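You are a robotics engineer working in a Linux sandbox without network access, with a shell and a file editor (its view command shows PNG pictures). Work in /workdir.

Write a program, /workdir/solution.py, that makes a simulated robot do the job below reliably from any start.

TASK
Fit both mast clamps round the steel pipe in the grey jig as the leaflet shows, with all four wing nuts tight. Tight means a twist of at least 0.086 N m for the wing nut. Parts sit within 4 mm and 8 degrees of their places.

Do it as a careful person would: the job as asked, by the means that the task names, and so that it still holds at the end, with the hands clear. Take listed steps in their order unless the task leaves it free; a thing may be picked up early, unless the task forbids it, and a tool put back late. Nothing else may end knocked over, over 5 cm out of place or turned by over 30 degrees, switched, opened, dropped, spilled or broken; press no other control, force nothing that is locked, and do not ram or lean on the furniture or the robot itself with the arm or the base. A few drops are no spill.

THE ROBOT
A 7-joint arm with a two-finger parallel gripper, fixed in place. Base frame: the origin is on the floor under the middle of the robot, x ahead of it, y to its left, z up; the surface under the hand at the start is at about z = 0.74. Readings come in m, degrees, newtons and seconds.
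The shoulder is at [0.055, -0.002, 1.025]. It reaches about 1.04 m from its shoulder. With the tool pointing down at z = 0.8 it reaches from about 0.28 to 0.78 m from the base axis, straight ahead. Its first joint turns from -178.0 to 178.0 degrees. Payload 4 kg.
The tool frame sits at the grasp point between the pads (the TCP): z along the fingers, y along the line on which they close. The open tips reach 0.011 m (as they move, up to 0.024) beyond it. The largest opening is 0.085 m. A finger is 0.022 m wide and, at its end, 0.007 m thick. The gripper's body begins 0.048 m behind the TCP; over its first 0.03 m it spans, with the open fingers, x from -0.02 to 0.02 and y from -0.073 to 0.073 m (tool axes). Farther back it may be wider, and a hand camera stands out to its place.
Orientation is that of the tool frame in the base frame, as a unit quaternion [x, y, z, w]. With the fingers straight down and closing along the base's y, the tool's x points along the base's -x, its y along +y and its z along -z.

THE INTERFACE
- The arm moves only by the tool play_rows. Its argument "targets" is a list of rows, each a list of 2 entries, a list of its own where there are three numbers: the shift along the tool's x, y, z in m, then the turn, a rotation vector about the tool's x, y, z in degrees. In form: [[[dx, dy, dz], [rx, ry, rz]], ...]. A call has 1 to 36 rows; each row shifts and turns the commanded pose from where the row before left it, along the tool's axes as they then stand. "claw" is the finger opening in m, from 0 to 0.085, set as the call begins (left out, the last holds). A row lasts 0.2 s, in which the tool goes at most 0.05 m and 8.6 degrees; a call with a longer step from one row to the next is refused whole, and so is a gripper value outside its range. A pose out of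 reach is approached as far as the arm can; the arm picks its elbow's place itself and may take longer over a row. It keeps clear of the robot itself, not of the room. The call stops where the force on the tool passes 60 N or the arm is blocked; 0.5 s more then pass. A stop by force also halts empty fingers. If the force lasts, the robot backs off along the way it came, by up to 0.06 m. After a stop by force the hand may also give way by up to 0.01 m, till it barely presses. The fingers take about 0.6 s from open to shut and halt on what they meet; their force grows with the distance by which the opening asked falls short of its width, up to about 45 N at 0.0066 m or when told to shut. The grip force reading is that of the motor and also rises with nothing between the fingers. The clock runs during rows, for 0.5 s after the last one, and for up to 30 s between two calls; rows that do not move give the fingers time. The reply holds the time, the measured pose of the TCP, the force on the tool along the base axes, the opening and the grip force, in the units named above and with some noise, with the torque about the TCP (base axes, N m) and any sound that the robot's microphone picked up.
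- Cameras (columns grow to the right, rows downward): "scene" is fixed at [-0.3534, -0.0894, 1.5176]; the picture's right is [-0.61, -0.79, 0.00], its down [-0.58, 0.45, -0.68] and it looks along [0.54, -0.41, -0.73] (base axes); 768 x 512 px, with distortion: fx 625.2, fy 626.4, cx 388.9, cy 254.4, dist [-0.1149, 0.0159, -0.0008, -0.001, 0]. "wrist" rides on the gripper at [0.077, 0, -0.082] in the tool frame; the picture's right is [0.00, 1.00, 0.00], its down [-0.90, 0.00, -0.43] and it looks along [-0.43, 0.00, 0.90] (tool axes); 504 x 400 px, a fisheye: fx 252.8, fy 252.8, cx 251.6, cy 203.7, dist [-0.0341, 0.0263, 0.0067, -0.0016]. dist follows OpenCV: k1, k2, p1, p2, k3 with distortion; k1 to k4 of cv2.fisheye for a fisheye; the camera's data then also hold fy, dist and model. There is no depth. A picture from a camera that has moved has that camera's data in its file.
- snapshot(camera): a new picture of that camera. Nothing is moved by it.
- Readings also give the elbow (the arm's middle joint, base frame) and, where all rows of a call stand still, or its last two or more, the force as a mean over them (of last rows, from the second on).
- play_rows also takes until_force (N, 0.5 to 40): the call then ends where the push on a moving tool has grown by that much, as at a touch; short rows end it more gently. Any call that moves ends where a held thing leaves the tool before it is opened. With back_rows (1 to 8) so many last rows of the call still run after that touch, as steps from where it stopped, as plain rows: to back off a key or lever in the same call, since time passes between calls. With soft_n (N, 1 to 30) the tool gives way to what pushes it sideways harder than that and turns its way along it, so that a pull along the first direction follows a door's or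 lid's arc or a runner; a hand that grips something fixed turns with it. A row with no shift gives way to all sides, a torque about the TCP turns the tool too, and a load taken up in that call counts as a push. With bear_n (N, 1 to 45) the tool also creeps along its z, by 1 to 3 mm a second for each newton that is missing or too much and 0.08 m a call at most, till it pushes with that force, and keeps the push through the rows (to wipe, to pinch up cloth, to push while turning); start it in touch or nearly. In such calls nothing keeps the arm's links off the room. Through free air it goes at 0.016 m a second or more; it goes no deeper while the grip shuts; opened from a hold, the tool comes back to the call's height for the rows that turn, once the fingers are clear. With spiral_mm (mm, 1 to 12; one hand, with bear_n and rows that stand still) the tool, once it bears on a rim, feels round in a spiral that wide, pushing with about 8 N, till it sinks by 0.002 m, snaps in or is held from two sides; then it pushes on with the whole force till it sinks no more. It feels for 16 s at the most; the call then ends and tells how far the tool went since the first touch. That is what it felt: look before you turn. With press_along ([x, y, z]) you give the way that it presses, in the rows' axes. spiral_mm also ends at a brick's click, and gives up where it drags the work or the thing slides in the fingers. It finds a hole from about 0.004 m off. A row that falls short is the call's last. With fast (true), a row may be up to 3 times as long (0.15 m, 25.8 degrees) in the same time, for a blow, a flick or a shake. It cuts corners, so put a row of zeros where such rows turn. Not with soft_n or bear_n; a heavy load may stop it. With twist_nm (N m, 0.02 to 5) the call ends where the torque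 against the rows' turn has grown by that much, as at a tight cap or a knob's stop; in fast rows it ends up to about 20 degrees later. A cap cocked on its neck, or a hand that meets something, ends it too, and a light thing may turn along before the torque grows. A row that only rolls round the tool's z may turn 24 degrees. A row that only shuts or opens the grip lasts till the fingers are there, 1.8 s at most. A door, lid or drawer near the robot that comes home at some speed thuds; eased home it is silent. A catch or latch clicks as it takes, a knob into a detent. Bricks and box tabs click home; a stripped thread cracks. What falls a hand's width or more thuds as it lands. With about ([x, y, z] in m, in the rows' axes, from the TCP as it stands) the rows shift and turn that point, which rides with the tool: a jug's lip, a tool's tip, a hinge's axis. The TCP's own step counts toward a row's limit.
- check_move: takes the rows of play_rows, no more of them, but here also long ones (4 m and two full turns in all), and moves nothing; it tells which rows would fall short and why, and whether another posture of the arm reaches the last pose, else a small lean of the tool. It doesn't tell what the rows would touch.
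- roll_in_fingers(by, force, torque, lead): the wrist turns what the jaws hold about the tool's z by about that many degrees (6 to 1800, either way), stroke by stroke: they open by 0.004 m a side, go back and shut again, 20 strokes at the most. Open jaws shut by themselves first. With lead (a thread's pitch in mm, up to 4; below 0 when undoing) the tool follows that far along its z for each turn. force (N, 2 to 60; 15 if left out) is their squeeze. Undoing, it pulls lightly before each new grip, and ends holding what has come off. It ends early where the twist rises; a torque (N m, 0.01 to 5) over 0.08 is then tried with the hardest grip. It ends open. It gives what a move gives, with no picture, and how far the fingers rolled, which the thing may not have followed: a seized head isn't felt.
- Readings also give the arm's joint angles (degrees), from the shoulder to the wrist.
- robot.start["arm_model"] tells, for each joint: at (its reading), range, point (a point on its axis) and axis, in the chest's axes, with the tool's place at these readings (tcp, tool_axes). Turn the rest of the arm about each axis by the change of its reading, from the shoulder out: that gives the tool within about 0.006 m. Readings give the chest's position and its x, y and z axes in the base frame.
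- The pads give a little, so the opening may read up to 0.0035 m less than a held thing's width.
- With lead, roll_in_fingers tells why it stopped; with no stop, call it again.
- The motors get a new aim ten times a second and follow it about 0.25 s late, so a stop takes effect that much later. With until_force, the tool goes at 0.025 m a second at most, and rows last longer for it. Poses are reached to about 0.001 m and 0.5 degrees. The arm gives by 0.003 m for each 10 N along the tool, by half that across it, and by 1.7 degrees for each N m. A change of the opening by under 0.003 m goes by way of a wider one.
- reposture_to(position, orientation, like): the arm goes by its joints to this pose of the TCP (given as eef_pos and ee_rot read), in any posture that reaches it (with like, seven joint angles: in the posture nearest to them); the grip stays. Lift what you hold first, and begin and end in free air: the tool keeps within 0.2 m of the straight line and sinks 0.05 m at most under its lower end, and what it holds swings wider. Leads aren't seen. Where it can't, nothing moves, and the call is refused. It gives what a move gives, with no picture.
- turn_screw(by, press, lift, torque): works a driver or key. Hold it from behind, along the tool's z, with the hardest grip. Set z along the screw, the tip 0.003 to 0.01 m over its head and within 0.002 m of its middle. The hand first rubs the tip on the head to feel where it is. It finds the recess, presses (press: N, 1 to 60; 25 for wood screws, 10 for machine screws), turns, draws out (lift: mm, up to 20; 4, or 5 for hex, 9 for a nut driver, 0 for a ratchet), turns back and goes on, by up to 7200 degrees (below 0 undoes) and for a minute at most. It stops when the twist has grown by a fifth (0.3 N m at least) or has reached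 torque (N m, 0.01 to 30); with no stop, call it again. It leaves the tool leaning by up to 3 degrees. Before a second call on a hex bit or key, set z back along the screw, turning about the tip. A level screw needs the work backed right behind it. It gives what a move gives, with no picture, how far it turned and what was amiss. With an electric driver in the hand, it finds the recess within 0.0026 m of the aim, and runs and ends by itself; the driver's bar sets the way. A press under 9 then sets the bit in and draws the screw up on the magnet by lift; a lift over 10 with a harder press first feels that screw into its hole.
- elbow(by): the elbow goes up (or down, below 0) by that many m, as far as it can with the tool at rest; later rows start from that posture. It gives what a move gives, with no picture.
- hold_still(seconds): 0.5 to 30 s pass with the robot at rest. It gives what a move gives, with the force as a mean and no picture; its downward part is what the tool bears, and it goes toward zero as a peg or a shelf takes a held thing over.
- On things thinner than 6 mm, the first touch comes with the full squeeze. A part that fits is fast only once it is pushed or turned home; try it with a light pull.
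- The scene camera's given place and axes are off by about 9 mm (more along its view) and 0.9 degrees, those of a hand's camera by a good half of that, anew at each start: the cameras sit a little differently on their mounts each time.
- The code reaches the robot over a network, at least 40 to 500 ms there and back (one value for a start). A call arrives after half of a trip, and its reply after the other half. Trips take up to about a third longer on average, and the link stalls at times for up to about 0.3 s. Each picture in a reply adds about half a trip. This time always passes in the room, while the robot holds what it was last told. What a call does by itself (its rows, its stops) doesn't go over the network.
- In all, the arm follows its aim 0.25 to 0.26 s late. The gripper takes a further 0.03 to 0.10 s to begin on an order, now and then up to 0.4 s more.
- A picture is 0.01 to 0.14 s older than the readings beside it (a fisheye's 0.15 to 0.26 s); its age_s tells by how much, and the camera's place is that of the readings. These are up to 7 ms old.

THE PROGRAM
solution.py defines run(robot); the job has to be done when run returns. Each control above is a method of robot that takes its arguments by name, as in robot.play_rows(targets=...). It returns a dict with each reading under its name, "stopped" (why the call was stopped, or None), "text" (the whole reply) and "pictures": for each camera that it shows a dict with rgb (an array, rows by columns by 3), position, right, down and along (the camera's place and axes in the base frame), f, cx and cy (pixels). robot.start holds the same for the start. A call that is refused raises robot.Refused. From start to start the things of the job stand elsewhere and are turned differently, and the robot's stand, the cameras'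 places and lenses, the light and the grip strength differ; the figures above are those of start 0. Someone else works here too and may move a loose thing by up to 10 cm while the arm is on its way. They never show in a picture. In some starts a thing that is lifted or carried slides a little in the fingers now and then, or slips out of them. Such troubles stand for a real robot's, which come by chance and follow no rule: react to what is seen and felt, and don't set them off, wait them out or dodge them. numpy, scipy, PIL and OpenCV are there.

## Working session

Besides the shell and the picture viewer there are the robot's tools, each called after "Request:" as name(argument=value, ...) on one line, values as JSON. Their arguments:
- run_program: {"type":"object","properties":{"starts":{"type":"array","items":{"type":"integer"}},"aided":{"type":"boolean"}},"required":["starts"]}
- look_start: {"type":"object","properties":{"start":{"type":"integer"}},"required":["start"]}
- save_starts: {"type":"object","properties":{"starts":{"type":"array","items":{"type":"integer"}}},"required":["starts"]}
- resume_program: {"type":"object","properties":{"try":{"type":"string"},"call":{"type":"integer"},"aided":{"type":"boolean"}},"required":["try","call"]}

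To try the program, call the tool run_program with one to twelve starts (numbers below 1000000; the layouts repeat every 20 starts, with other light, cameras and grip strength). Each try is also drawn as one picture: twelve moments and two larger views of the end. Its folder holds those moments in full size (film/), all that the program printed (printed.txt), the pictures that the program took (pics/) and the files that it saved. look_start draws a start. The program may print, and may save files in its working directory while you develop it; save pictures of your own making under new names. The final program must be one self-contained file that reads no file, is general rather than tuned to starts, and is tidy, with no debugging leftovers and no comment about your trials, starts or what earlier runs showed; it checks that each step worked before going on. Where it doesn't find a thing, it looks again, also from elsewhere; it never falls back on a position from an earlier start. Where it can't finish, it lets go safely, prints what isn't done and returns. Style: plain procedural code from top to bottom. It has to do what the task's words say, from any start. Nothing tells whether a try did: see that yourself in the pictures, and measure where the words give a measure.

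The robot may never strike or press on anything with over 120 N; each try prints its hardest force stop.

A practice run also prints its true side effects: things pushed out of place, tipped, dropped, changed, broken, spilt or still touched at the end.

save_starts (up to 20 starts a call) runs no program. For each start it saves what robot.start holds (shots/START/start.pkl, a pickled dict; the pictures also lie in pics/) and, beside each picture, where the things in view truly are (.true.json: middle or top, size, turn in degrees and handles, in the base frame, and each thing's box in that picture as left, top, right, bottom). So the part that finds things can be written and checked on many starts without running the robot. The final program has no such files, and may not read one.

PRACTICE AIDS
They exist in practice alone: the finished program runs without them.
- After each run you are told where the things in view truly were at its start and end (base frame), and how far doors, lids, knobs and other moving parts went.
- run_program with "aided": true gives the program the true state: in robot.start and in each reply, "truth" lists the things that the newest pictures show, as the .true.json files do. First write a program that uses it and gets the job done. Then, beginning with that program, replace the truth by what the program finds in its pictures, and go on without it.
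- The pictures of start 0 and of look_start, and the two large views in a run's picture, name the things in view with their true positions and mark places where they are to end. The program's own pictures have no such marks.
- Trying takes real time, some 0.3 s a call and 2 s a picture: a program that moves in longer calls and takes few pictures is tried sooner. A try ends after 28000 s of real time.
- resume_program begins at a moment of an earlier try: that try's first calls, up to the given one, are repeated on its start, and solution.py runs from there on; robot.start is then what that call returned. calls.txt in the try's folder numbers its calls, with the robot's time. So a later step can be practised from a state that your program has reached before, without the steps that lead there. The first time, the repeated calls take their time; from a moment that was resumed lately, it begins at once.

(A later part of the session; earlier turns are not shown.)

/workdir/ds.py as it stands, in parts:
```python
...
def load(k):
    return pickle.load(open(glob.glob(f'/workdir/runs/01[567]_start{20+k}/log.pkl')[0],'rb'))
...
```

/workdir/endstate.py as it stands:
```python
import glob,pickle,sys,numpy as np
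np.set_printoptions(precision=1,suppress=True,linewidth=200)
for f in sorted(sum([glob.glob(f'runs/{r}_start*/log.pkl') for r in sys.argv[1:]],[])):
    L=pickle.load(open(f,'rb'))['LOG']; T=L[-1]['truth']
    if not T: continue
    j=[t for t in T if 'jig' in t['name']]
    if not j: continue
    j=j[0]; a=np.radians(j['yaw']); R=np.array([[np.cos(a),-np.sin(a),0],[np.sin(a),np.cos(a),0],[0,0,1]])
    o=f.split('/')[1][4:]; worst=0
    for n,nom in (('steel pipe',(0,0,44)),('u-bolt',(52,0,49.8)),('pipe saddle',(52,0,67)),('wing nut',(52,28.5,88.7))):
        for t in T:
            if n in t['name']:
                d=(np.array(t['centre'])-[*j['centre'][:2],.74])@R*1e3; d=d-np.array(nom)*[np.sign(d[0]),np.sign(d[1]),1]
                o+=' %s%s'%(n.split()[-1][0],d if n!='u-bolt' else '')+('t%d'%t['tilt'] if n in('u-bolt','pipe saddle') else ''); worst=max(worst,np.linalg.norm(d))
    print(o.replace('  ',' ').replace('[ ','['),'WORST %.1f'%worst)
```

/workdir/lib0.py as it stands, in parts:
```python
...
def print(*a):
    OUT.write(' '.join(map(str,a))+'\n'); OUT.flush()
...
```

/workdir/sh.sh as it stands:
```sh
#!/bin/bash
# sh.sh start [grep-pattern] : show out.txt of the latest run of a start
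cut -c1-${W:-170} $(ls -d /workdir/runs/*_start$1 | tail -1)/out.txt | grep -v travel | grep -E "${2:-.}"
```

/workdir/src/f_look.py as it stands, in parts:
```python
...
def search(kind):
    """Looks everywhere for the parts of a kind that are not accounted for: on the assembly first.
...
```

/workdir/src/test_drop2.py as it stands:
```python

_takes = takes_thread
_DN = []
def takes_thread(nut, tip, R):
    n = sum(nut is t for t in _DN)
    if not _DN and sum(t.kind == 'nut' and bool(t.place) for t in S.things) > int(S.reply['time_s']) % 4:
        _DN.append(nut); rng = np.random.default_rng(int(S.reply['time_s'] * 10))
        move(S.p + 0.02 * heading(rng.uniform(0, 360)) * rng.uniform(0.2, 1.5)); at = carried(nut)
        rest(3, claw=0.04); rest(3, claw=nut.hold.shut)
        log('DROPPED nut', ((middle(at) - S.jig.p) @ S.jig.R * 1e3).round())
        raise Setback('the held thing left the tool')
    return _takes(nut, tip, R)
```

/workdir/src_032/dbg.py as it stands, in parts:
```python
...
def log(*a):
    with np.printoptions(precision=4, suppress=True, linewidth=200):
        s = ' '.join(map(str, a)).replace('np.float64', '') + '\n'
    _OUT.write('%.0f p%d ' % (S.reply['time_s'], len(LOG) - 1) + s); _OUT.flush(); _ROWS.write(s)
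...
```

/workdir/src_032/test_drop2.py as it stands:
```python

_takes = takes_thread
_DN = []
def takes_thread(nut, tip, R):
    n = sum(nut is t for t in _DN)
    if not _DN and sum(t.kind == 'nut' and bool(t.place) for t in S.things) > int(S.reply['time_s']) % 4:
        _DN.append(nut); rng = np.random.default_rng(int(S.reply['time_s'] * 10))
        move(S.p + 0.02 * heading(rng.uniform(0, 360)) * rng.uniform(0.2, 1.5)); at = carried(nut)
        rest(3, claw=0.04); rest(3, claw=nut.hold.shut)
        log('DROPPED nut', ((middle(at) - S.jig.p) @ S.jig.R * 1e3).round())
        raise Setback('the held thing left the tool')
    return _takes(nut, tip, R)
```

Request:
run_program(starts=[100,101,102,103,104,105,106,107,108,109], aided=false)

```text
start 100: the program ran to its end; ended at 1354 s after 740 calls; force stops 0; side effects: none; picture: runs/033_start100/film.png
truly, at the start (base frame, m): grey clamp jig middle [0.159, -0.514, 0.773], turned 143.0 degrees; short steel pipe middle [0.449, -0.653, 0.77], turned -170.0 degrees; u-bolt middle [0.483, -0.545, 0.758], turned 100.0 degrees; pipe saddle middle [-0.113, -0.641, 0.756], turned -34.0 degrees; u-bolt middle [0.38, -0.563, 0.758], turned 100.0 degrees; pipe saddle middle [-0.045, -0.403, 0.752], turned 54.0 degrees; wing nut middle [0.004, -0.477, 0.75], turned 99.0 degrees; wing nut middle [-0.094, -0.47, 0.75], turned 13.0 degrees; wing nut middle [0.008, -0.708, 0.75], turned -143.0 degrees; wing nut middle [-0.188, -0.626, 0.754], turned -93.0 degrees; red pipe tray middle [0.439, -0.599, 0.749], turned -170.0 degrees
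truly, at the end (base frame, m): grey clamp jig middle [0.159, -0.514, 0.773], turned 143.0 degrees; short steel pipe middle [0.158, -0.514, 0.784], turned 142.0 degrees; u-bolt middle [0.2, -0.546, 0.79], turned -38.0 degrees; pipe saddle middle [0.201, -0.546, 0.807], turned -38.0 degrees; u-bolt middle [0.118, -0.482, 0.79], turned 142.0 degrees; pipe saddle middle [0.117, -0.482, 0.807], turned -38.0 degrees; wing nut middle [0.1, -0.505, 0.829], turned -84.0 degrees; wing nut middle [0.135, -0.46, 0.829], turned -180.0 degrees; wing nut middle [0.218, -0.523, 0.828], turned -158.0 degrees; wing nut middle [0.183, -0.568, 0.829], turned 91.0 degrees; red saddle tray middle [-0.13, -0.608, 0.746], turned 180.0 degrees; mast clamps leaflet middle [0.155, -0.838, 0.873], turned 180.0 degrees
Both clamps are fitted and tight.

start 101: the program ran to its end; ended at 1710 s after 824 calls; force stops 0; side effects: none; picture: runs/033_start101/film.png
truly, at the start (base frame, m): grey clamp jig middle [0.678, -0.095, 0.773], turned -90.0 degrees; short steel pipe middle [0.535, 0.115, 0.764], turned 91.0 degrees; u-bolt middle [0.67, 0.241, 0.758], turned 179.0 degrees; pipe saddle middle [0.571, -0.519, 0.752], turned 81.0 degrees; u-bolt middle [0.668, 0.137, 0.758], turned 179.0 degrees; pipe saddle middle [0.628, -0.346, 0.754], turned 85.0 degrees; wing nut middle [0.775, -0.176, 0.75], turned 93.0 degrees; wing nut middle [0.778, -0.116, 0.75], turned -86.0 degrees; wing nut middle [0.554, -0.13, 0.75], turned -26.0 degrees; wing nut middle [0.643, -0.29, 0.754], turned -8.0 degrees; red pipe tray middle [0.715, 0.188, 0.749], turned -91.0 degrees
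truly, at the end (base frame, m): grey clamp jig middle [0.678, -0.095, 0.773], turned -90.0 degrees; short steel pipe middle [0.678, -0.094, 0.784], turned 90.0 degrees; pipe saddle middle [0.678, -0.147, 0.807], turned 90.0 degrees; u-bolt middle [0.678, -0.043, 0.79], turned 89.0 degrees; pipe saddle middle [0.679, -0.043, 0.807], turned 90.0 degrees; wing nut middle [0.707, -0.148, 0.828], turned -118.0 degrees; wing nut middle [0.65, -0.147, 0.829], turned -26.0 degrees; wing nut middle [0.651, -0.043, 0.829], turned -168.0 degrees; wing nut middle [0.707, -0.043, 0.828], turned 62.0 degrees; red saddle tray middle [0.721, -0.372, 0.746], turned -89.0 degrees; red pipe tray middle [0.715, 0.188, 0.749], turned -91.0 degrees
Both clamps are fitted and tight.

start 102: the program ran to its end; ended at 1470 s after 789 calls; force stops 0; side effects: none; picture: runs/033_start102/film.png
truly, at the start (base frame, m): grey clamp jig middle [0.52, -0.143, 0.773], turned 154.0 degrees; short steel pipe middle [0.695, 0.194, 0.77], turned -84.0 degrees; u-bolt middle [0.59, 0.235, 0.758], turned -174.0 degrees; pipe saddle middle [0.709, -0.105, 0.752], turned 23.0 degrees; u-bolt middle [0.6, 0.132, 0.758], turned -174.0 degrees; pipe saddle middle [0.463, -0.358, 0.752], turned 157.0 degrees; wing nut middle [0.628, 0.017, 0.75], turned -124.0 degrees; wing nut middle [0.525, -0.277, 0.75], turned 127.0 degrees; wing nut middle [0.788, -0.442, 0.75], turned -105.0 degrees; wing nut middle [0.557, -0.529, 0.75], turned 1.0 degrees; red pipe tray middle [0.64, 0.188, 0.749], turned -84.0 degrees
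truly, at the end (base frame, m): grey clamp jig middle [0.52, -0.143, 0.773], turned 154.0 degrees; short steel pipe middle [0.519, -0.142, 0.784], turned 154.0 degrees; u-bolt middle [0.567, -0.166, 0.79], turned 153.0 degrees; pipe saddle middle [0.566, -0.166, 0.807], turned 154.0 degrees; u-bolt middle [0.473, -0.12, 0.79], turned 154.0 degrees; pipe saddle middle [0.473, -0.12, 0.807], turned -26.0 degrees; wing nut middle [0.485, -0.095, 0.829], turned -47.0 degrees; wing nut middle [0.46, -0.146, 0.829], turned 8.0 degrees; wing nut middle [0.579, -0.141, 0.829], turned -37.0 degrees; wing nut middle [0.554, -0.192, 0.828], turned 168.0 degrees; red saddle tray middle [0.658, -0.38, 0.746], turned -90.0 degrees; mast clamps leaflet middle [0.884, -0.168, 0.873], turned -92.0 degrees
Both clamps are fitted and tight.

start 103: the program ran to its end; ended at 1616 s after 839 calls; force stops 0; side effects: none; picture: runs/033_start103/film.png
truly, at the start (base frame, m): grey clamp jig middle [0.54, 0.133, 0.773], turned -178.0 degrees; short steel pipe middle [0.693, 0.335, 0.77], turned -92.0 degrees; u-bolt middle [0.594, 0.389, 0.758], turned 178.0 degrees; pipe saddle middle [0.592, -0.389, 0.752], turned 91.0 degrees; u-bolt middle [0.591, 0.285, 0.758], turned 178.0 degrees; pipe saddle middle [0.673, -0.257, 0.756], turned -100.0 degrees; wing nut middle [0.622, -0.029, 0.75], turned -84.0 degrees; wing nut middle [0.81, -0.211, 0.75], turned 95.0 degrees; wing nut middle [0.5, -0.048, 0.75], turned -72.0 degrees; wing nut middle [0.727, 0.009, 0.75], turned -144.0 degrees; red pipe tray middle [0.639, 0.336, 0.749], turned -92.0 degrees
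truly, at the end (base frame, m): grey clamp jig middle [0.54, 0.133, 0.773], turned -178.0 degrees; short steel pipe middle [0.539, 0.133, 0.784], turned -178.0 degrees; u-bolt middle [0.488, 0.132, 0.79], turned -179.0 degrees; pipe saddle middle [0.593, 0.136, 0.807], turned -178.0 degrees; u-bolt middle [0.592, 0.135, 0.79], turned 1.0 degrees; pipe saddle middle [0.488, 0.132, 0.807], turned 2.0 degrees; wing nut middle [0.592, 0.109, 0.83], turned -43.0 degrees; wing nut middle [0.488, 0.104, 0.829], turned 133.0 degrees; wing nut middle [0.591, 0.165, 0.827], turned -133.0 degrees; wing nut middle [0.487, 0.161, 0.828], turned 7.0 degrees; red pipe tray middle [0.637, 0.336, 0.749], turned -92.0 degrees; mast clamps leaflet middle [0.89, 0.064, 0.873], turned -94.0 degrees; red saddle tray middle [0.644, -0.206, 0.746], turned -100.0 degrees
Both clamps are fitted and tight.

start 104: the program ran to its end; ended at 1714 s after 874 calls; force stops 0; side effects: none; picture: runs/033_start104/film.png
truly, at the start (base frame, m): grey clamp jig middle [0.609, -0.043, 0.773], turned -73.0 degrees; short steel pipe middle [0.756, 0.237, 0.77], turned -95.0 degrees; u-bolt middle [0.661, 0.298, 0.758], turned 175.0 degrees; pipe saddle middle [0.52, -0.266, 0.752], turned 173.0 degrees; u-bolt middle [0.651, 0.194, 0.758], turned 175.0 degrees; pipe saddle middle [0.674, -0.386, 0.756], turned 175.0 degrees; wing nut middle [0.527, -0.435, 0.75], turned 39.0 degrees; wing nut middle [0.764, -0.234, 0.754], turned 29.0 degrees; wing nut middle [0.575, -0.246, 0.75], turned -176.0 degrees; wing nut middle [0.662, -0.296, 0.754], turned 32.0 degrees; red pipe tray middle [0.701, 0.242, 0.749], turned -95.0 degrees
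truly, at the end (base frame, m): grey clamp jig middle [0.564, -0.004, 0.773], turned -73.0 degrees; short steel pipe middle [0.563, -0.004, 0.784], turned 106.0 degrees; u-bolt middle [0.578, -0.054, 0.79], turned 106.0 degrees; pipe saddle middle [0.549, 0.046, 0.807], turned -74.0 degrees; u-bolt middle [0.549, 0.045, 0.79], turned 107.0 degrees; pipe saddle middle [0.579, -0.054, 0.807], turned -74.0 degrees; wing nut middle [0.576, 0.054, 0.829], turned 126.0 degrees; wing nut middle [0.607, -0.046, 0.827], turned 48.0 degrees; wing nut middle [0.522, 0.037, 0.829], turned -6.0 degrees; wing nut middle [0.553, -0.061, 0.83], turned -173.0 degrees; red pipe tray middle [0.702, 0.242, 0.749], turned -95.0 degrees; red saddle tray middle [0.709, -0.326, 0.746], turned -90.0 degrees; mast clamps leaflet middle [0.938, -0.08, 0.873], turned -91.0 degrees
Setback: the jig does not show clearly
Both clamps are fitted and tight.

start 105: the program ran to its end; ended at 1603 s after 881 calls; force stops 0; side effects: none; picture: runs/033_start105/film.png
truly, at the start (base frame, m): grey clamp jig middle [0.749, 0.036, 0.773], turned -70.0 degrees; short steel pipe middle [0.804, 0.296, 0.77], turned -86.0 degrees; u-bolt middle [0.7, 0.34, 0.758], turned -176.0 degrees; pipe saddle middle [0.84, -0.237, 0.756], turned 33.0 degrees; u-bolt middle [0.708, 0.237, 0.758], turned -176.0 degrees; pipe saddle middle [0.856, -0.378, 0.754], turned 100.0 degrees; wing nut middle [0.612, -0.316, 0.75], turned 134.0 degrees; wing nut middle [0.683, -0.162, 0.75], turned 21.0 degrees; wing nut middle [0.601, -0.263, 0.75], turned -165.0 degrees; wing nut middle [0.646, -0.395, 0.75], turned 76.0 degrees
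truly, at the end (base frame, m): grey clamp jig middle [0.749, 0.036, 0.773], turned -70.0 degrees; short steel pipe middle [0.749, 0.037, 0.784], turned 110.0 degrees; u-bolt middle [0.767, -0.013, 0.79], turned -70.0 degrees; pipe saddle middle [0.731, 0.086, 0.807], turned 110.0 degrees; u-bolt middle [0.731, 0.085, 0.79], turned -70.0 degrees; pipe saddle middle [0.766, -0.013, 0.807], turned 110.0 degrees; wing nut middle [0.757, 0.094, 0.829], turned -28.0 degrees; wing nut middle [0.738, -0.024, 0.827], turned -174.0 degrees; wing nut middle [0.704, 0.075, 0.828], turned 36.0 degrees; wing nut middle [0.791, -0.004, 0.83], turned -178.0 degrees
Both clamps are fitted and tight.

start 106: the program ran to its end; ended at 1349 s after 788 calls; force stops 0; side effects: none; picture: runs/033_start106/film.png
truly, at the start (base frame, m): grey clamp jig middle [0.546, -0.083, 0.773], turned -167.0 degrees; short steel pipe middle [0.513, 0.145, 0.764], turned -82.0 degrees; u-bolt middle [0.612, 0.342, 0.758], turned -180.0 degrees; pipe saddle middle [0.675, -0.291, 0.756], turned -90.0 degrees; u-bolt middle [0.612, 0.238, 0.758], turned -180.0 degrees; pipe saddle middle [0.467, -0.338, 0.752], turned -41.0 degrees; wing nut middle [0.69, -0.376, 0.754], turned 150.0 degrees; wing nut middle [0.555, -0.446, 0.75], turned -135.0 degrees; wing nut middle [0.62, -0.355, 0.754], turned 69.0 degrees; wing nut middle [0.754, -0.136, 0.75], turned -65.0 degrees; red saddle tray middle [0.66, -0.286, 0.746], turned -86.0 degrees
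truly, at the end (base frame, m): grey clamp jig middle [0.546, -0.083, 0.773], turned -167.0 degrees; short steel pipe middle [0.547, -0.083, 0.784], turned -167.0 degrees; u-bolt middle [0.495, -0.094, 0.79], turned -168.0 degrees; pipe saddle middle [0.496, -0.094, 0.807], turned -167.0 degrees; u-bolt middle [0.597, -0.072, 0.79], turned 13.0 degrees; pipe saddle middle [0.598, -0.071, 0.807], turned 13.0 degrees; wing nut middle [0.501, -0.122, 0.829], turned -109.0 degrees; wing nut middle [0.603, -0.099, 0.829], turned -115.0 degrees; wing nut middle [0.591, -0.044, 0.829], turned -29.0 degrees; wing nut middle [0.489, -0.066, 0.829], turned 141.0 degrees; red saddle tray middle [0.66, -0.286, 0.746], turned -86.0 degrees
Both clamps are fitted and tight.

start 107: the program ran to its end; ended at 1375 s after 819 calls; force stops 0; side effects: none; picture: runs/033_start107/film.png
truly, at the start (base frame, m): grey clamp jig middle [0.558, -0.081, 0.773], turned -173.0 degrees; short steel pipe middle [0.708, 0.222, 0.77], turned -91.0 degrees; u-bolt middle [0.608, 0.275, 0.758], turned 179.0 degrees; pipe saddle middle [0.756, -0.335, 0.756], turned 154.0 degrees; u-bolt middle [0.607, 0.171, 0.758], turned 179.0 degrees; pipe saddle middle [0.49, -0.323, 0.752], turned -142.0 degrees; wing nut middle [0.499, 0.047, 0.75], turned -27.0 degrees; wing nut middle [0.491, -0.217, 0.75], turned 14.0 degrees; wing nut middle [0.737, -0.141, 0.75], turned -121.0 degrees; wing nut middle [0.655, -0.367, 0.754], turned 11.0 degrees
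truly, at the end (base frame, m): grey clamp jig middle [0.558, -0.081, 0.773], turned -173.0 degrees; short steel pipe middle [0.559, -0.081, 0.784], turned -173.0 degrees; u-bolt middle [0.506, -0.087, 0.79], turned -173.0 degrees; pipe saddle middle [0.507, -0.088, 0.807], turned 7.0 degrees; u-bolt middle [0.61, -0.074, 0.79], turned 7.0 degrees; pipe saddle middle [0.61, -0.074, 0.807], turned -173.0 degrees; wing nut middle [0.606, -0.044, 0.827], turned -155.0 degrees; wing nut middle [0.613, -0.101, 0.83], turned 124.0 degrees; wing nut middle [0.503, -0.06, 0.829], turned 19.0 degrees; wing nut middle [0.509, -0.116, 0.828], turned 54.0 degrees; red saddle tray middle [0.671, -0.327, 0.746], turned -92.0 degrees; mast clamps leaflet middle [0.892, -0.055, 0.873], turned -91.0 degrees
Both clamps are fitted and tight.

start 108: the program ran to its end; ended at 1707 s after 822 calls; force stops 0; side effects: none; picture: runs/033_start108/film.png
truly, at the start (base frame, m): grey clamp jig middle [0.562, 0.025, 0.773], turned 81.0 degrees; short steel pipe middle [0.705, 0.271, 0.77], turned -89.0 degrees; u-bolt middle [0.603, 0.322, 0.758], turned -179.0 degrees; pipe saddle middle [0.553, -0.359, 0.754], turned -84.0 degrees; u-bolt middle [0.604, 0.218, 0.758], turned -179.0 degrees; pipe saddle middle [0.52, -0.202, 0.752], turned -28.0 degrees; wing nut middle [0.562, -0.45, 0.75], turned -77.0 degrees; wing nut middle [0.731, -0.289, 0.754], turned -178.0 degrees; wing nut middle [0.779, -0.358, 0.75], turned -74.0 degrees; wing nut middle [0.704, -0.116, 0.75], turned -63.0 degrees
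truly, at the end (base frame, m): grey clamp jig middle [0.562, 0.025, 0.773], turned 81.0 degrees; short steel pipe middle [0.562, 0.026, 0.784], turned -99.0 degrees; u-bolt middle [0.554, -0.026, 0.79], turned 80.0 degrees; pipe saddle middle [0.555, -0.026, 0.807], turned -99.0 degrees; u-bolt middle [0.57, 0.076, 0.79], turned 80.0 degrees; pipe saddle middle [0.569, 0.077, 0.807], turned 81.0 degrees; wing nut middle [0.596, 0.072, 0.83], turned 158.0 degrees; wing nut middle [0.528, -0.022, 0.83], turned 7.0 degrees; wing nut middle [0.584, -0.032, 0.827], turned 54.0 degrees; wing nut middle [0.54, 0.081, 0.827], turned -148.0 degrees; mast clamps leaflet middle [0.877, 0.009, 0.873], turned -90.0 degrees; red saddle tray middle [0.658, -0.28, 0.746], turned -90.0 degrees; red pipe tray middle [0.65, 0.271, 0.749], turned -89.0 degrees
Both clamps are fitted and tight.

start 109: the program ran to its end; ended at 1440 s after 814 calls; force stops 0; side effects: none; picture: runs/033_start109/film.png
truly, at the start (base frame, m): grey clamp jig middle [0.585, -0.072, 0.773], turned 39.0 degrees; short steel pipe middle [0.717, 0.171, 0.77], turned -91.0 degrees; u-bolt middle [0.617, 0.225, 0.758], turned 179.0 degrees; pipe saddle middle [0.474, -0.277, 0.752], turned 119.0 degrees; u-bolt middle [0.615, 0.121, 0.758], turned 179.0 degrees; pipe saddle middle [0.799, -0.431, 0.752], turned -134.0 degrees; wing nut middle [0.684, -0.434, 0.754], turned 166.0 degrees; wing nut middle [0.687, -0.307, 0.754], turned 42.0 degrees; wing nut middle [0.577, -0.22, 0.75], turned 165.0 degrees; wing nut middle [0.545, -0.525, 0.75], turned 143.0 degrees; red pipe tray middle [0.662, 0.172, 0.749], turned -91.0 degrees
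truly, at the end (base frame, m): grey clamp jig middle [0.585, -0.072, 0.773], turned 39.0 degrees; short steel pipe middle [0.584, -0.073, 0.784], turned -142.0 degrees; u-bolt middle [0.544, -0.104, 0.79], turned 38.0 degrees; pipe saddle middle [0.626, -0.039, 0.807], turned 38.0 degrees; u-bolt middle [0.626, -0.039, 0.79], turned 38.0 degrees; pipe saddle middle [0.544, -0.104, 0.807], turned -142.0 degrees; wing nut middle [0.562, -0.127, 0.828], turned -65.0 degrees; wing nut middle [0.642, -0.061, 0.83], turned 137.0 degrees; wing nut middle [0.607, -0.016, 0.828], turned 30.0 degrees; wing nut middle [0.527, -0.082, 0.829], turned 10.0 degrees; mast clamps leaflet middle [0.882, -0.15, 0.873], turned -89.0 degrees; red pipe tray middle [0.662, 0.172, 0.749], turned -91.0 degrees; red saddle tray middle [0.658, -0.38, 0.746], turned -90.0 degrees
Both clamps are fitted and tight.
```

```bash
cd /workdir; ls runs/033_start103 | head; cat runs/033_start103/printed.txt; grep -c . runs/033_start1*/out.txt; grep -h -E "SETBACK|odd|search|jig lost|makeshift|rolled" runs/033_start1*/out.txt | cut -c1-170 | head -50; python endstate.py 026
```

```text
calls.txt
film
film.png
log.pkl
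out.txt
pics
printed.txt
rows.txt
solution.py
Both clamps are fitted and tight.
runs/033_start100/out.txt:313
runs/033_start101/out.txt:332
runs/033_start102/out.txt:328
runs/033_start103/out.txt:336
runs/033_start104/out.txt:349
runs/033_start105/out.txt:347
runs/033_start106/out.txt:322
runs/033_start107/out.txt:323
runs/033_start108/out.txt:336
runs/033_start109/out.txt:337
69 p10 SETBACK the jig does not show clearly
start42 p[1.3 -0.5 0. ] ut2 ut1 s[0.8 -1.  0. ]t2 s[0.6 0.5 0. ]t2 n[-0.4 0.3 -0.7] n[-0.3 0.1 1.3] n[-0.2 0.8 0.3] n[-0.5 1.5 -0.7] WORST 1.8
start53 p[0. 0. 0.] ut2 ut2 s[-1. -0.9 0. ]t2 s[-0.2 0.3 0. ]t2 n[0.2 -1.6 1.3] n[-0.6 -1.8 -0.7] n[-0.2 -1.  1.3] n[-0.7 -0.3 -0.7] WORST 2.1
start54 p[0. 0. 0.] ut0 ut0 s[1.2 0.2 0. ]t1 s[0.3 -0.1 0. ]t1 n[-0.6 0. -0.7] n[0.4 0.5 0.3] n[0.3 0.3 -0.7] n[0.6 -0.  0.3] WORST 1.2
start55 p[0. 0. 0.] ut1 ut1 s[0.8 -0.4 0. ]t1 s[1.2 0.6 0. ]t1 n[0.2 1.1 -0.7] n[0.2 0.8 0.3] n[0.8 -0.7 0.3] n[-0.3 -0.1 -0.7] WORST 1.4
start56 p[-0.9 0.4 0. ] ut3 ut2 s[0. 0.3 0. ]t3 s[-0. -0.3 0. ]t1 n[-1.  0.3 0.3] n[-0.8 -1.2 -1.7] n[0.6 -1.2 1.3] n[0.4 0.3 -0.7] WORST 2.2
start57 p[0. 0. 0.] ut1 ut2 s[-0.1 -0.9 0. ]t0 s[0.1 0.9 0. ]t2 n[0.5 1.2 -0.7] n[-0.7 1.4 1.3] n[-1. -0.4 0.3] n[0.2 -0.6 0.3] WORST 2.1
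start58 p[0. 0. 0.] ut0 ut2 s[-0. -1. 0.]t1 s[-0. 1. 0.]t0 n[-0. -1.5 -0.7] n[-0.  0.5 0.3] n[-0. -1.5 0.3] n[-0.  0.5 0.3] WORST 1.7
start59 p[-1. -0. 0.] ut0 ut2 s[-0. -1. 0.]t0 s[-1. -0. 0.]t2 n[1. -0.5 1.3] n[-1. -0.5 -0.7] n[1. -0.5 0.3] n[-1. -0.5 0.3] WORST 1.7
```

View /workdir/runs/033_start103/film.png

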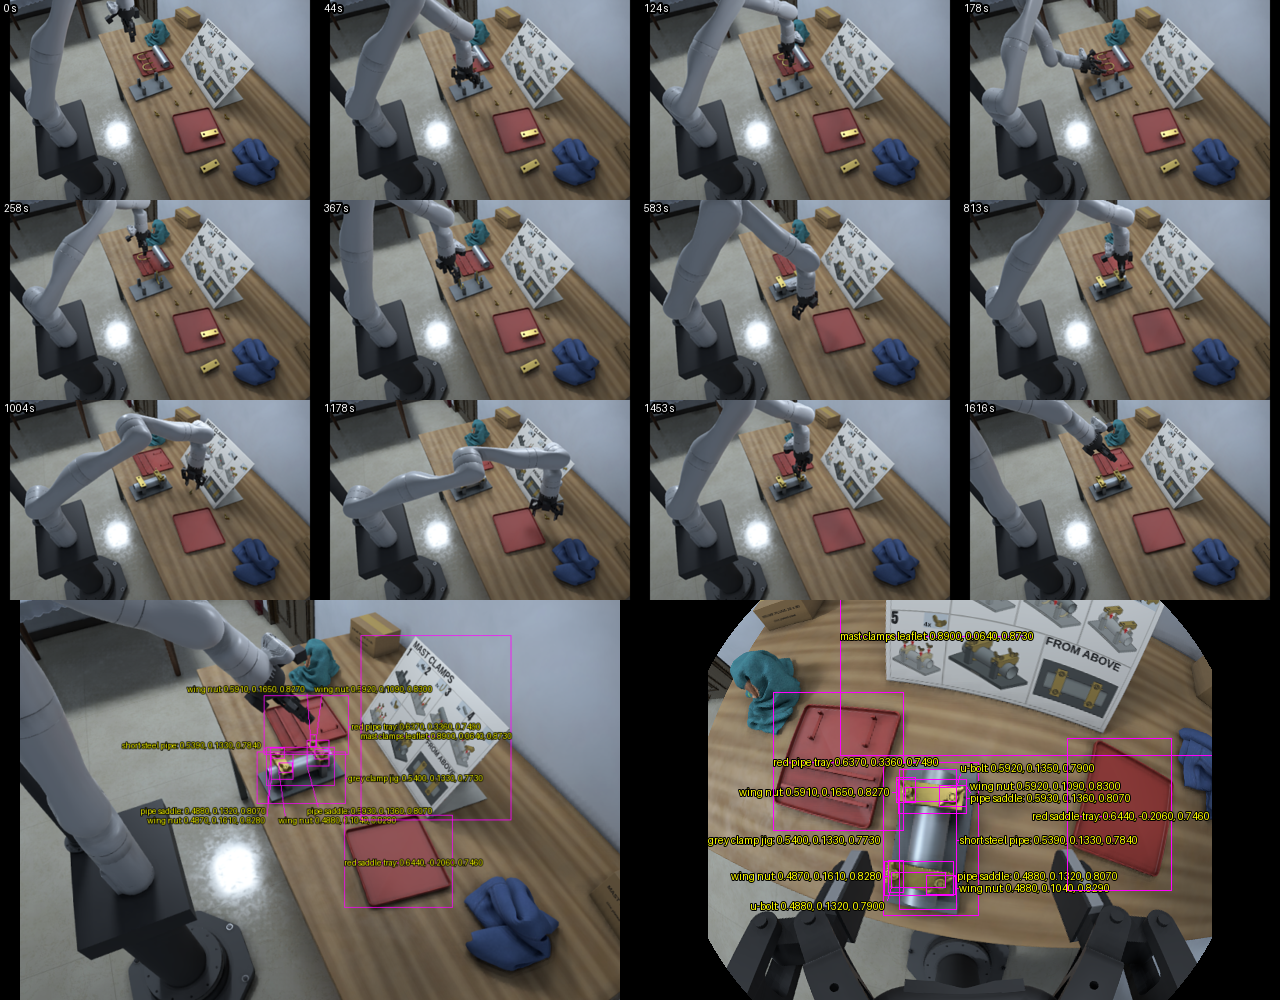

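```bash
cd /workdir && cat > meas.py <<'E'
import sys,numpy as np
# line: start jig(x y yaw) pipe(x y) saddles(x y)x2 nuts(x y z)x4, in mm
for l in sys.stdin:
    v=np.array(l.split(),float)
    if not len(v): continue
    k,j,a=v[0],v[1:3],np.radians(v[3]); R=np.array([[np.cos(a),-np.sin(a)],[np.sin(a),np.cos(a)]])
    p=(v[4:6]-j)@R; s=(v[6:10].reshape(2,2)-j)@R; n=v[10:].reshape(4,3); n=np.c_[(n[:,:2]-j)@R,n[:,2]]
    s=s-np.sign(s)*[52,0]; n=n-np.sign(n)*[52,28.5,828.7]
    print(int(k),'pipe %.1f'%np.linalg.norm(p),'saddles',np.linalg.norm(s,axis=1).round(1),'nuts',np.linalg.norm(n,axis=1).round(1))
E
python meas.py <<'E'
100 159 -514 143 158 -514 201 -546 117 -482 100 -505 829 135 -460 829 218 -523 828 183 -568 829
101 678 -95 -90 678 -94 678 -147 679 -43 707 -148 828 650 -147 829 651 -43 829 707 -43 828
102 520 -143 154 519 -142 566 -166 473 -120 485 -95 829 460 -146 829 579 -141 829 554 -192 828
103 540 133 -178 539 133 593 136 488 132 592 109 830 488 104 829 591 165 827 487 161 828
104 564 -4 -73 563 -4 549 46 579 -54 576 54 829 607 -46 827 522 37 829 553 -61 830
105 749 36 -70 749 37 731 86 766 -13 757 94 829 738 -24 827 704 75 828 791 -4 830
106 546 -83 -167 547 -83 496 -94 598 -71 501 -122 829 603 -99 829 591 -44 829 489 -66 829
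107 558 -81 -173 559 -81 507 -88 610 -74 606 -44 827 613 -101 830 503 -60 829 509 -116 828
108 562 25 81 562 26 555 -26 569 77 596 72 830 528 -22 830 584 -32 827 540 81 827
109 585 -72 39 584 -73 626 -39 544 -104 562 -127 828 642 -61 830 607 -16 828 527 -82 829
E
./sh.sh 103 "legs|saddle \[|##|stroke" | grep -v located | cut -c1-120 | head -100
```

```text
100 pipe 1.0 saddles [0.8 0.8] nuts [0.6 0.5 0.9 0.5]
101 pipe 1.0 saddles [0. 1.] nuts [1.3 0.6 1.5 0.9]
102 pipe 1.4 saddles [0.8 0.3] nuts [0.9 0.8 0.9 0.9]
103 pipe 1.0 saddles [1.6 0.8] nuts [3.1 1.7 2.4 1.5]
104 pipe 1.0 saddles [0.3 0.3] nuts [0.3 1.9 0.7 2. ]
105 pipe 1.0 saddles [1.2 0.8] nuts [1.2 3.  0.8 3. ]
106 pipe 1.0 saddles [1.  1.4] nuts [0.9 0.3 0.9 1. ]
107 pipe 1.0 saddles [0.9 0.8] nuts [2.9 2.3 1.  1.2]
108 pipe 1.0 saddles [1.2 1.3] nuts [2.6 2.6 2.9 2.6]
109 pipe 1.4 saddles [0.6 0.9] nuts [0.9 1.9 1.4 0.7]
0 p-1 ## survey ()
66 p10 ## fit_bolt (1,)
242 p22 legs [53.  -0.3 87.9] [-0.    -0.006  1.   ] 0.8 
242 p22 ## fit_bolt (-1,)
374 p34 legs [-53.    0.1  87.8] [-0.     0.002  1.   ] 0.76 
374 p34 ## fit_pipe ()
442 p41 ## fit_saddle (1,)
448 p43 legs [53.7  0.5 87.9] [ 0.    -0.006  1.   ] 0.78 
508 p51 saddle [ 0.5 -0.5 -0.4] [ 0.007 -0.013  1.   ] 0.82 
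508 p51 ## fit_saddle (-1,)
517 p53 legs [-53.1   0.9  87.7] [0.    0.014 1.   ] 0.83 
572 p61 saddle [ 1.1 -0.3 -0.4] [0.005 0.009 1.   ] 0.81 
572 p61 ## fit_nut (1, 1)
580 p63 saddle [ 0.8 -0.4 -0.2] [ 0.014 -0.015  1.   ] 0.81 
580 p63 legs [54.4  1.  87.9] [-0.    -0.004  1.   ] 0.49 
650 p68 stroke 154 False [0.02, -0.02, 0.01] [-0.3, 0.3, 0.2] 0.0187 84.9
662 p68 stroke 180 False [-0.01, 0.01, -0.02] [-0.3, 0.5, -0.2] 0.0185 84.2
673 p68 stroke 180 False [-0.02, 0.04, 0.02] [-0.6, 0.7, -0.1] 0.0188 83.6
683 p68 stroke 180 False [0.0, -0.03, 0.02] [-1.1, -0.5, -0.3] 0.0188 83.0
694 p68 stroke 180 False [-0.01, -0.02, 0.0] [-0.8, 0.2, 0.2] 0.0192 82.4
707 p68 stroke 180 False [0.02, 0.0, -0.01] [-1.2, -0.2, -0.2] 0.0189 81.7
718 p68 stroke 180 False [0.0, 0.01, -0.01] [-0.4, -0.1, -0.5] 0.0191 81.1
730 p68 stroke 180 False [0.01, 0.05, 0.0] [-1.9, 0.9, 0.3] 0.0198 80.5
742 p68 stroke 180 False [0.02, 0.07, 0.01] [-1.5, 0.4, 0.9] 0.0196 79.9
753 p68 stroke 180 False [-0.01, 0.04, 0.0] [0.0, 0.2, -1.3] 0.0189 79.2
757 p68 ## fit_nut (1, -1)
767 p70 saddle [-1.7  0.1 -0.1] [0.013 0.021 1.   ] 0.78 
767 p70 legs [53.1  1.3 87.8] [ 0.    -0.004  1.   ] 0.67 
860 p75 stroke 153 False [0.03, 0.01, 0.0] [0.4, 0.4, -0.3] 0.0197 84.9
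869 p75 stroke 180 False [0.0, -0.02, 0.02] [-0.5, -0.2, -0.7] 0.0195 84.2
879 p75 stroke 180 False [-0.03, 0.0, 0.01] [0.2, 0.2, -1.1] 0.0196 83.6
889 p75 stroke 180 False [-0.03, -0.02, 0.04] [0.0, 0.5, 0.5] 0.0195 83.0
900 p75 stroke 180 False [-0.01, 0.01, 0.03] [0.4, -0.5, 0.2] 0.0196 82.4
911 p75 stroke 180 False [0.01, 0.01, 0.0] [-0.9, 0.7, -1.1] 0.0183 81.7
921 p75 stroke 180 False [-0.05, -0.02, -0.01] [-0.5, 0.2, -0.5] 0.0189 81.1
932 p75 stroke 180 False [0.01, -0.03, -0.01] [-1.0, -0.4, 0.5] 0.0185 80.5
946 p75 stroke 180 False [0.0, 0.0, 0.0] [-0.3, 0.6, 0.3] 0.0188 79.9
957 p75 stroke 180 False [0.05, 0.03, 0.07] [-0.7, 0.8, -1.1] 0.0188 79.2
969 p75 stroke 98 True [0.07, 0.01, 0.01] [0.5, -1.0, 0.3] 0.0187 78.9
973 p75 ## fit_nut (-1, 1)
981 p77 saddle [ 2.1  1.2 -0.8] [-0.005  0.043  0.999] 0.82 
981 p77 legs [-52.2   1.6  87.6] [0.   0.02 1.  ] 0.5 
1056 p82 stroke 154 False [-0.01, 0.01, -0.02] [0.4, -0.3, 0.6] 0.0187 84.9
1066 p82 stroke 180 False [-0.03, -0.02, 0.03] [1.0, 0.4, -0.3] 0.0186 84.2
1077 p82 stroke 180 False [0.01, 0.05, 0.01] [-0.6, 0.1, -0.8] 0.0191 83.6
1088 p82 stroke 180 False [-0.02, 0.04, 0.0] [-0.4, -0.1, 0.3] 0.0186 83.0
1097 p82 stroke 180 False [-0.02, 0.01, 0.02] [0.5, -0.3, -0.5] 0.0188 82.4
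1108 p82 stroke 180 False [0.0, 0.02, -0.01] [0.8, 0.1, -0.3] 0.0192 81.7
1119 p82 stroke 180 False [0.03, 0.0, 0.05] [0.7, -0.7, 0.3] 0.0191 81.1
1132 p82 stroke 180 False [-0.02, 0.0, 0.02] [-0.3, 0.4, -0.1] 0.0192 80.5
1142 p82 stroke 180 False [0.0, 0.02, 0.01] [-0.8, -0.5, 0.4] 0.0191 79.9
1153 p82 stroke 180 False [0.01, 0.01, 0.04] [0.5, 0.4, 0.7] 0.0192 79.2
1157 p82 ## fit_nut (-1, -1)
1167 p84 saddle [ 0.5 -0.1 -0.2] [0.004 0.032 0.999] 0.78 
1167 p84 legs [-52.3   1.6  87.5] [-0.     0.012  1.   ] 0.69 
1313 p93 stroke 154 False [-0.02, 0.01, 0.02] [0.8, 0.0, 0.6] 0.0188 84.9
1323 p93 stroke 180 False [0.06, -0.01, 0.02] [0.1, 0.7, -0.5] 0.0187 84.2
1334 p93 stroke 180 False [-0.02, -0.02, -0.03] [1.2, 0.2, 0.3] 0.0188 83.6
1344 p93 stroke 180 False [0.04, 0.01, 0.0] [0.1, -1.5, 0.0] 0.0186 83.0
1355 p93 stroke 180 False [0.05, -0.02, 0.03] [1.4, -0.1, -1.0] 0.019 82.4
1366 p93 stroke 180 False [0.02, -0.01, -0.03] [-0.2, -1.0, -0.3] 0.0187 81.7
1376 p93 stroke 180 False [0.06, -0.06, 0.02] [0.1, -0.2, 0.2] 0.0188 81.1
1387 p93 stroke 180 False [0.01, 0.0, -0.04] [0.8, -0.2, 0.1] 0.0193 80.5
1399 p93 stroke 180 False [-0.02, 0.01, 0.0] [0.3, 0.3, 0.0] 0.0192 79.9
1409 p93 stroke 180 False [-0.04, 0.0, 0.02] [1.1, -0.2, 0.7] 0.0193 79.2
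1419 p93 stroke 110 True [0.03, 0.03, 0.01] [0.1, 0.4, -0.9] 0.0191 78.9
1423 p93 ## tighten_nut (1, 1)
1441 p94 stroke 28 True [0.01, 0.01, 0.08] [-1.2, -0.4, -0.6] 0.02 79.1
1445 p94 ## tighten_nut (1, -1)
1465 p95 stroke 14 True [0.03, 0.01, -0.01] [0.2, -0.1, 0.7] 0.019 78.9
1469 p95 ## tighten_nut (-1, 1)
1486 p96 stroke 75 True [-0.02, 0.01, 0.02] [1.1, -0.6, -0.2] 0.0199 79.0
1490 p96 ## tighten_nut (-1, -1)
1507 p97 stroke 9 True [0.0, 0.0, -0.03] [0.7, 0.6, -0.2] 0.019 78.8
1511 p97 ## tighten_nut (1, 1)
1525 p98 stroke 5 True [0.02, 0.0, 0.0] [0.4, -0.2, 0.5] 0.0193 79.1
1529 p98 ## tighten_nut (1, -1)
1546 p99 stroke 7 True [-0.02, 0.01, 0.01] [-1.2, -0.2, 1.0] 0.0188 78.8
1550 p99 ## tighten_nut (-1, 1)
1564 p100 stroke 2 True [0.0, 0.02, 0.01] [0.3, 0.8, 0.3] 0.0188 79.0
1568 p100 ## tighten_nut (-1, -1)
1583 p101 stroke 4 True [0.01, 0.0, 0.01] [0.1, 0.4, 0.1] 0.0187 78.8
1587 p101 ## check_assembly ()
1594 p103 saddle [-0.4  0.  -0.1] [0.007 0.054 0.999] 0.79 
1602 p105 saddle [ 0.3 -0.8 -0.4] [0.004 0.019 1.   ] 0.75 
1609 p107 ## withdraw ()
```

```bash
cd /workdir && cat > rolls.py <<'E'
import glob,re,sys,numpy as np
for f in sorted(sum([glob.glob(f'runs/{r}_start*/out.txt') for r in sys.argv[1:]],[])):
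    step=None; D={1:[], -1:[]}; k=0
    for l in open(f):
        m=re.search(r'## (\w+) \((.*)\)',l)
        if m: step=(m[1],[int(x) for x in m[2].split(',') if x.strip()]); k=0
        m=re.search(r' saddle \[(.*?)\] \[(.*?)\] ',l)
        if m and 'located' not in l:
            t=np.degrees(float(m[2].split()[1]))
            if step[0]=='fit_nut': D[step[1][0]].append('s%.1f'%t)
            if step[0]=='check_assembly': D[(1,-1)[k]].append('END %.1f'%t); k+=1
        m=re.search(r' legs \[(.*?)\] \[(.*?)\] ',l)
        if m and step[0]=='fit_nut': D[step[1][0]].append('y%s'%m[1].split()[1])
        m=re.search(r' (touch|turned \w+) \[(.*?)\]',l)
        if m: D[step[1][0]].append('%s%s'%(m[1][1],m[2].split()[2]))
        m=re.search(r' pull ([-\d.]+) \[(.*?)\]',l)
        if m: D[step[1][0]].append('pull %sN %s |'%(m[1],m[2].split()[2]))
    for s in D: print(f.split('/')[1][-3:],s,*D[s])
E
python rolls.py 033
```

```text
100 1 s-0.2 y1.3 o-2.1 u-3.9 pull 3.1N -2.9 | s1.3 y1.4 o-1.7 u-2.9 pull 3.6N -1.4 | END 0.1
100 -1 s0.1 y0.6 o-1.7 u-2.7 pull 4.0N -1.2 | s0.8 y1.2 o-1.5 u-2.9 pull 3.7N -2. | END -1.3
101 1 s-0.7 y-1.6 o-1.2 u-2.4 pull 3.3N -0.4 | s-1.3 y-1.4 o-2.8 u-4.1 pull 4.1N -2.2 | END -1.7
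101 -1 s-2.5 y-1.4 o-1.5 u-2.8 pull 3.6N -1.8 | s-1.3 y-0.8 o-1.2 u-2.3 pull 3.4N -1.2 | END -1.9
102 1 s0.2 y0.4 o0.4 u-1.1 pull 3.0N -0.1 | s0.1 y0.1 o-2.4 u-3.5 pull 3.4N -2. | END 0.4
102 -1 s0.7 y0.9 o-0.3 u-2.1 pull 3.5N -1.4 | s1.3 y1. o-2.4 u-3.8 pull 3.7N -2.2 | END 1.0
103 1 s-0.9 y1. o-2.6 u-4.1 pull 3.4N -2. | s1.2 y1.3 o-0.6 u-2.1 pull 0.9N -1.9 | o1.7 u1.8 pull 4.6N 2.6 | END 3.1
103 -1 s2.5 y1.6 o-1.8 u-3.6 pull 3.0N -2.8 | s1.8 y1.6 o-1.3 u-1.7 pull 4.7N -0.3 | END 1.1
104 1 s-0.3 y-1.7 o-1.5 u-2.6 pull 3.0N -0.4 | s-0.1 y-1.4 o-0.7 u-2.7 pull 4.3N -1.5 | END -0.8
104 -1 s-3.4 y-2.2 o-1.1 u-2.6 pull 1.9N -1.8 | s-2.6 y-2.6 o-2.5 u-3.3 pull 3.1N -3.2 | END -4.0
105 1 s0.2 y-0.6 o-1.4 u-2.9 pull 3.3N -1.7 | s2.1 y0.2 o-2.7 u-4.2 pull 2.2N -4.1 | END 2.1
105 -1 s1.3 y-0.3 o-0.8 u-2. pull 3.0N -1.5 | s2.2 y0.2 o-0.1 u-1.6 pull 3.5N -1.1 | END 3.8
106 1 s0.7 y0.8 o-1.6 u-2.4 pull 3.4N -0.8 | s1.7 y0.4 o-1.1 u-2.2 pull 3.1N -0.6 | END 1.7
106 -1 s-0.2 y0.5 o-1.4 u-2.2 pull 4.4N -0.7 | s1.5 y1. o-0.1 u-1.6 pull 3.4N -0. | END 0.9
107 1 s0.6 y-1.1 o-1.6 u-2.9 pull 3.8N -1.2 | s2.5 y0.6 o-0.6 u-1.8 pull 2.9N -1.1 | END 3.7
107 -1 s3.5 y0.9 o-2.4 u-3.7 pull 3.9N -2.4 | s2.4 y0.3 o-1.8 u-3.3 pull 2.6N -3.2 | END -0.0
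108 1 s0.3 y-0.8 o-0.5 u-1.7 pull 3.2N -0.8 | s1.5 y0.4 o-1.2 u-2.9 pull 3.4N -1.7 | END 2.0
108 -1 s1.7 y-1. o-1.3 u-2.8 pull 3.6N -2.1 | s-0.2 y-1.4 o-2.2 u-3.7 pull 3.6N -2.5 | END -1.1
109 1 s0.9 y0.1 o-0.7 u-2. pull 3.2N -0.1 | s0.5 y0.4 o-3.6 u-4.9 pull 3.1N -4.2 | END 1.7
109 -1 s2.2 y0.3 o-1.1 u-2.3 pull 3.4N -0.3 | s0.2 y-0.7 o-2.3 u-3.9 pull 4.0N -2.9 | END -1.4
```

```bash
cd /workdir && python endstate.py 022 023 025 027 028 029 030 031 032 2>&1 | grep -E "n\[.*n\[.*n\[.*n\[" | awk '{w=$NF; if (w<8) print}' | sed -E 's/ s\[[^]]*\]/ s/g; s/ p\[[^]]*\]//' | cut -c1-170; python - <<'E'
import glob,pickle,collections,numpy as np
C=collections.Counter()
for f in glob.glob('/workdir/runs/0[23]*_start*/log.pkl'):
    try: L=pickle.load(open(f,'rb'))['LOG']
    except Exception: continue
    for l in L:
        T=l.get('truth') or []
        if any(t['name']=='short steel pipe' and abs(t['centre'][2]-.784)<.0015 for t in T):
            for t in T:
                if t['name']=='u-bolt' and abs(t['centre'][2]-.79)<.002: C[t['tilt']]+=1
print(sorted(C.items()))
E
```

```text
start20 ut2 ut2 st2 st2 n[0.7 1.2 -0.7] n[-0.1 1.2 1.3] n[-0.3 1.6 1.3] n[0.5 1.6 -0.7] WORST 2.1
start21 ut1 ut1 st0 st0 n[1. -1.5 0.3] n[-0. -1.5 -0.7] n[-0. -0.5 0.3] n[1. -0.5 0.3] WORST 1.8
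start23 ut2 ut2 st2 st1 n[-0.1 -0.7 0.3] n[1. -1.3 0.3] n[-0.1 -0.7 -0.7] n[-0. -1.3 -0.7] WORST 1.7
start24 ut2 ut3 st3 st2 n[0.4 -2.3 1.3] n[0.2 -1.6 1.3] n[-0.1 -1.6 -1.7] n[-0.6 -1.8 -0.7] WORST 2.7
start25 ut2 ut1 st1 st1 n[0.6 -0.2 0.3] n[0. -1.1 -0.7] n[-0. -0.4 -0.7] n[0.3 -1.8 0.3] WORST 1.8
start34 ut1 ut1 st1 st1 n[-0.6 0. -0.7] n[0.4 0.5 0.3] n[-0.4 -0.5 -0.7] n[-0.1 -0.8 0.3] WORST 1.2
start48 ut1 ut1 st1 st1 n[-0.1 1.3 0.3] n[0.1 -1.3 0.3] n[-0. -1. -0.7] n[0.  1. -0.7] WORST 1.3
start49 ut1 ut1 st1 st1 n[-0.3 -1.2 -0.7] n[-0.  0.5 0.3] n[1.1 0.5 -0.7] n[0. -0.5 0.3] WORST 1.6
start51 ut2 ut2 st2 st2 n[-0.4 -1. -0.7] n[0. -1.2 0.3] n[0.1 -1.1 0.3] n[-0.4 -1.1 -0.7] WORST 1.5
start70 ut0 ut0 st1 st0 n[0. -0.5 0.3] n[0. -0.5 0.3] n[0. -0.5 -0.7] n[0. -0.5 0.3] WORST 1.0
start78 ut1 ut2 st2 st1 n[-0.  0.5 1.3] n[-0. -0.5 0.3] n[-0.  0.5 -0.7] n[-0. -0.5 -0.7] WORST 1.4
start42 ut1 ut0 st3 st0 n[-0.2 -1.4 -1.7] n[0.6 0.5 0.3] n[-0.1 -1.6 1.3] n[-0.4 0.3 0.3] WORST 2.2
start43 ut1 ut2 st2 st1 n[-0.1 -0.7 1.3] n[1. -1.3 0.3] n[-0.1 -0.7 -0.7] n[-0. -1.3 -0.7] WORST 1.7
start44 ut1 ut3 st3 st0 n[0.7 0.3 0.3] n[-0.  0.1 0.3] n[-0.1 -1.6 -1.7] n[0.4 -2.3 1.3] WORST 2.7
start66 ut2 ut2 st1 st1 n[0.4 -1.6 0.3] n[-0.2 -1.1 0.3] n[-0.1 -1.6 -0.7] n[-0.3 -0.9 -0.7] WORST 1.7
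start79 ut0 ut2 st0 st2 n[0. -1.5 1.3] n[-1. -1.5 -0.7] n[1. -1.5 0.3] n[0. -1.5 0.3] WORST 2.0
start83 ut1 ut2 st1 st2 n[-0.1 -1.7 1.3] n[1. -0.3 0.3] n[-0.1 -1.7 -0.7] n[0. -0.3 0.3] WORST 2.1
[(0, 890), (1, 4274), (2, 3472), (3, 425), (4, 103)]
```

```bash
cd /workdir && cp -r src src_033 && python final.py /workdir/final_033.py && python build.py 99 12 && cat src/test_drop.py src/test_drop2.py >> solution.py && echo "KINDS=['bolt','saddle','saddle','pipe']" >> solution.py
```

```text
undefined set()
unused globals set()
long lines []
1982 lines
```

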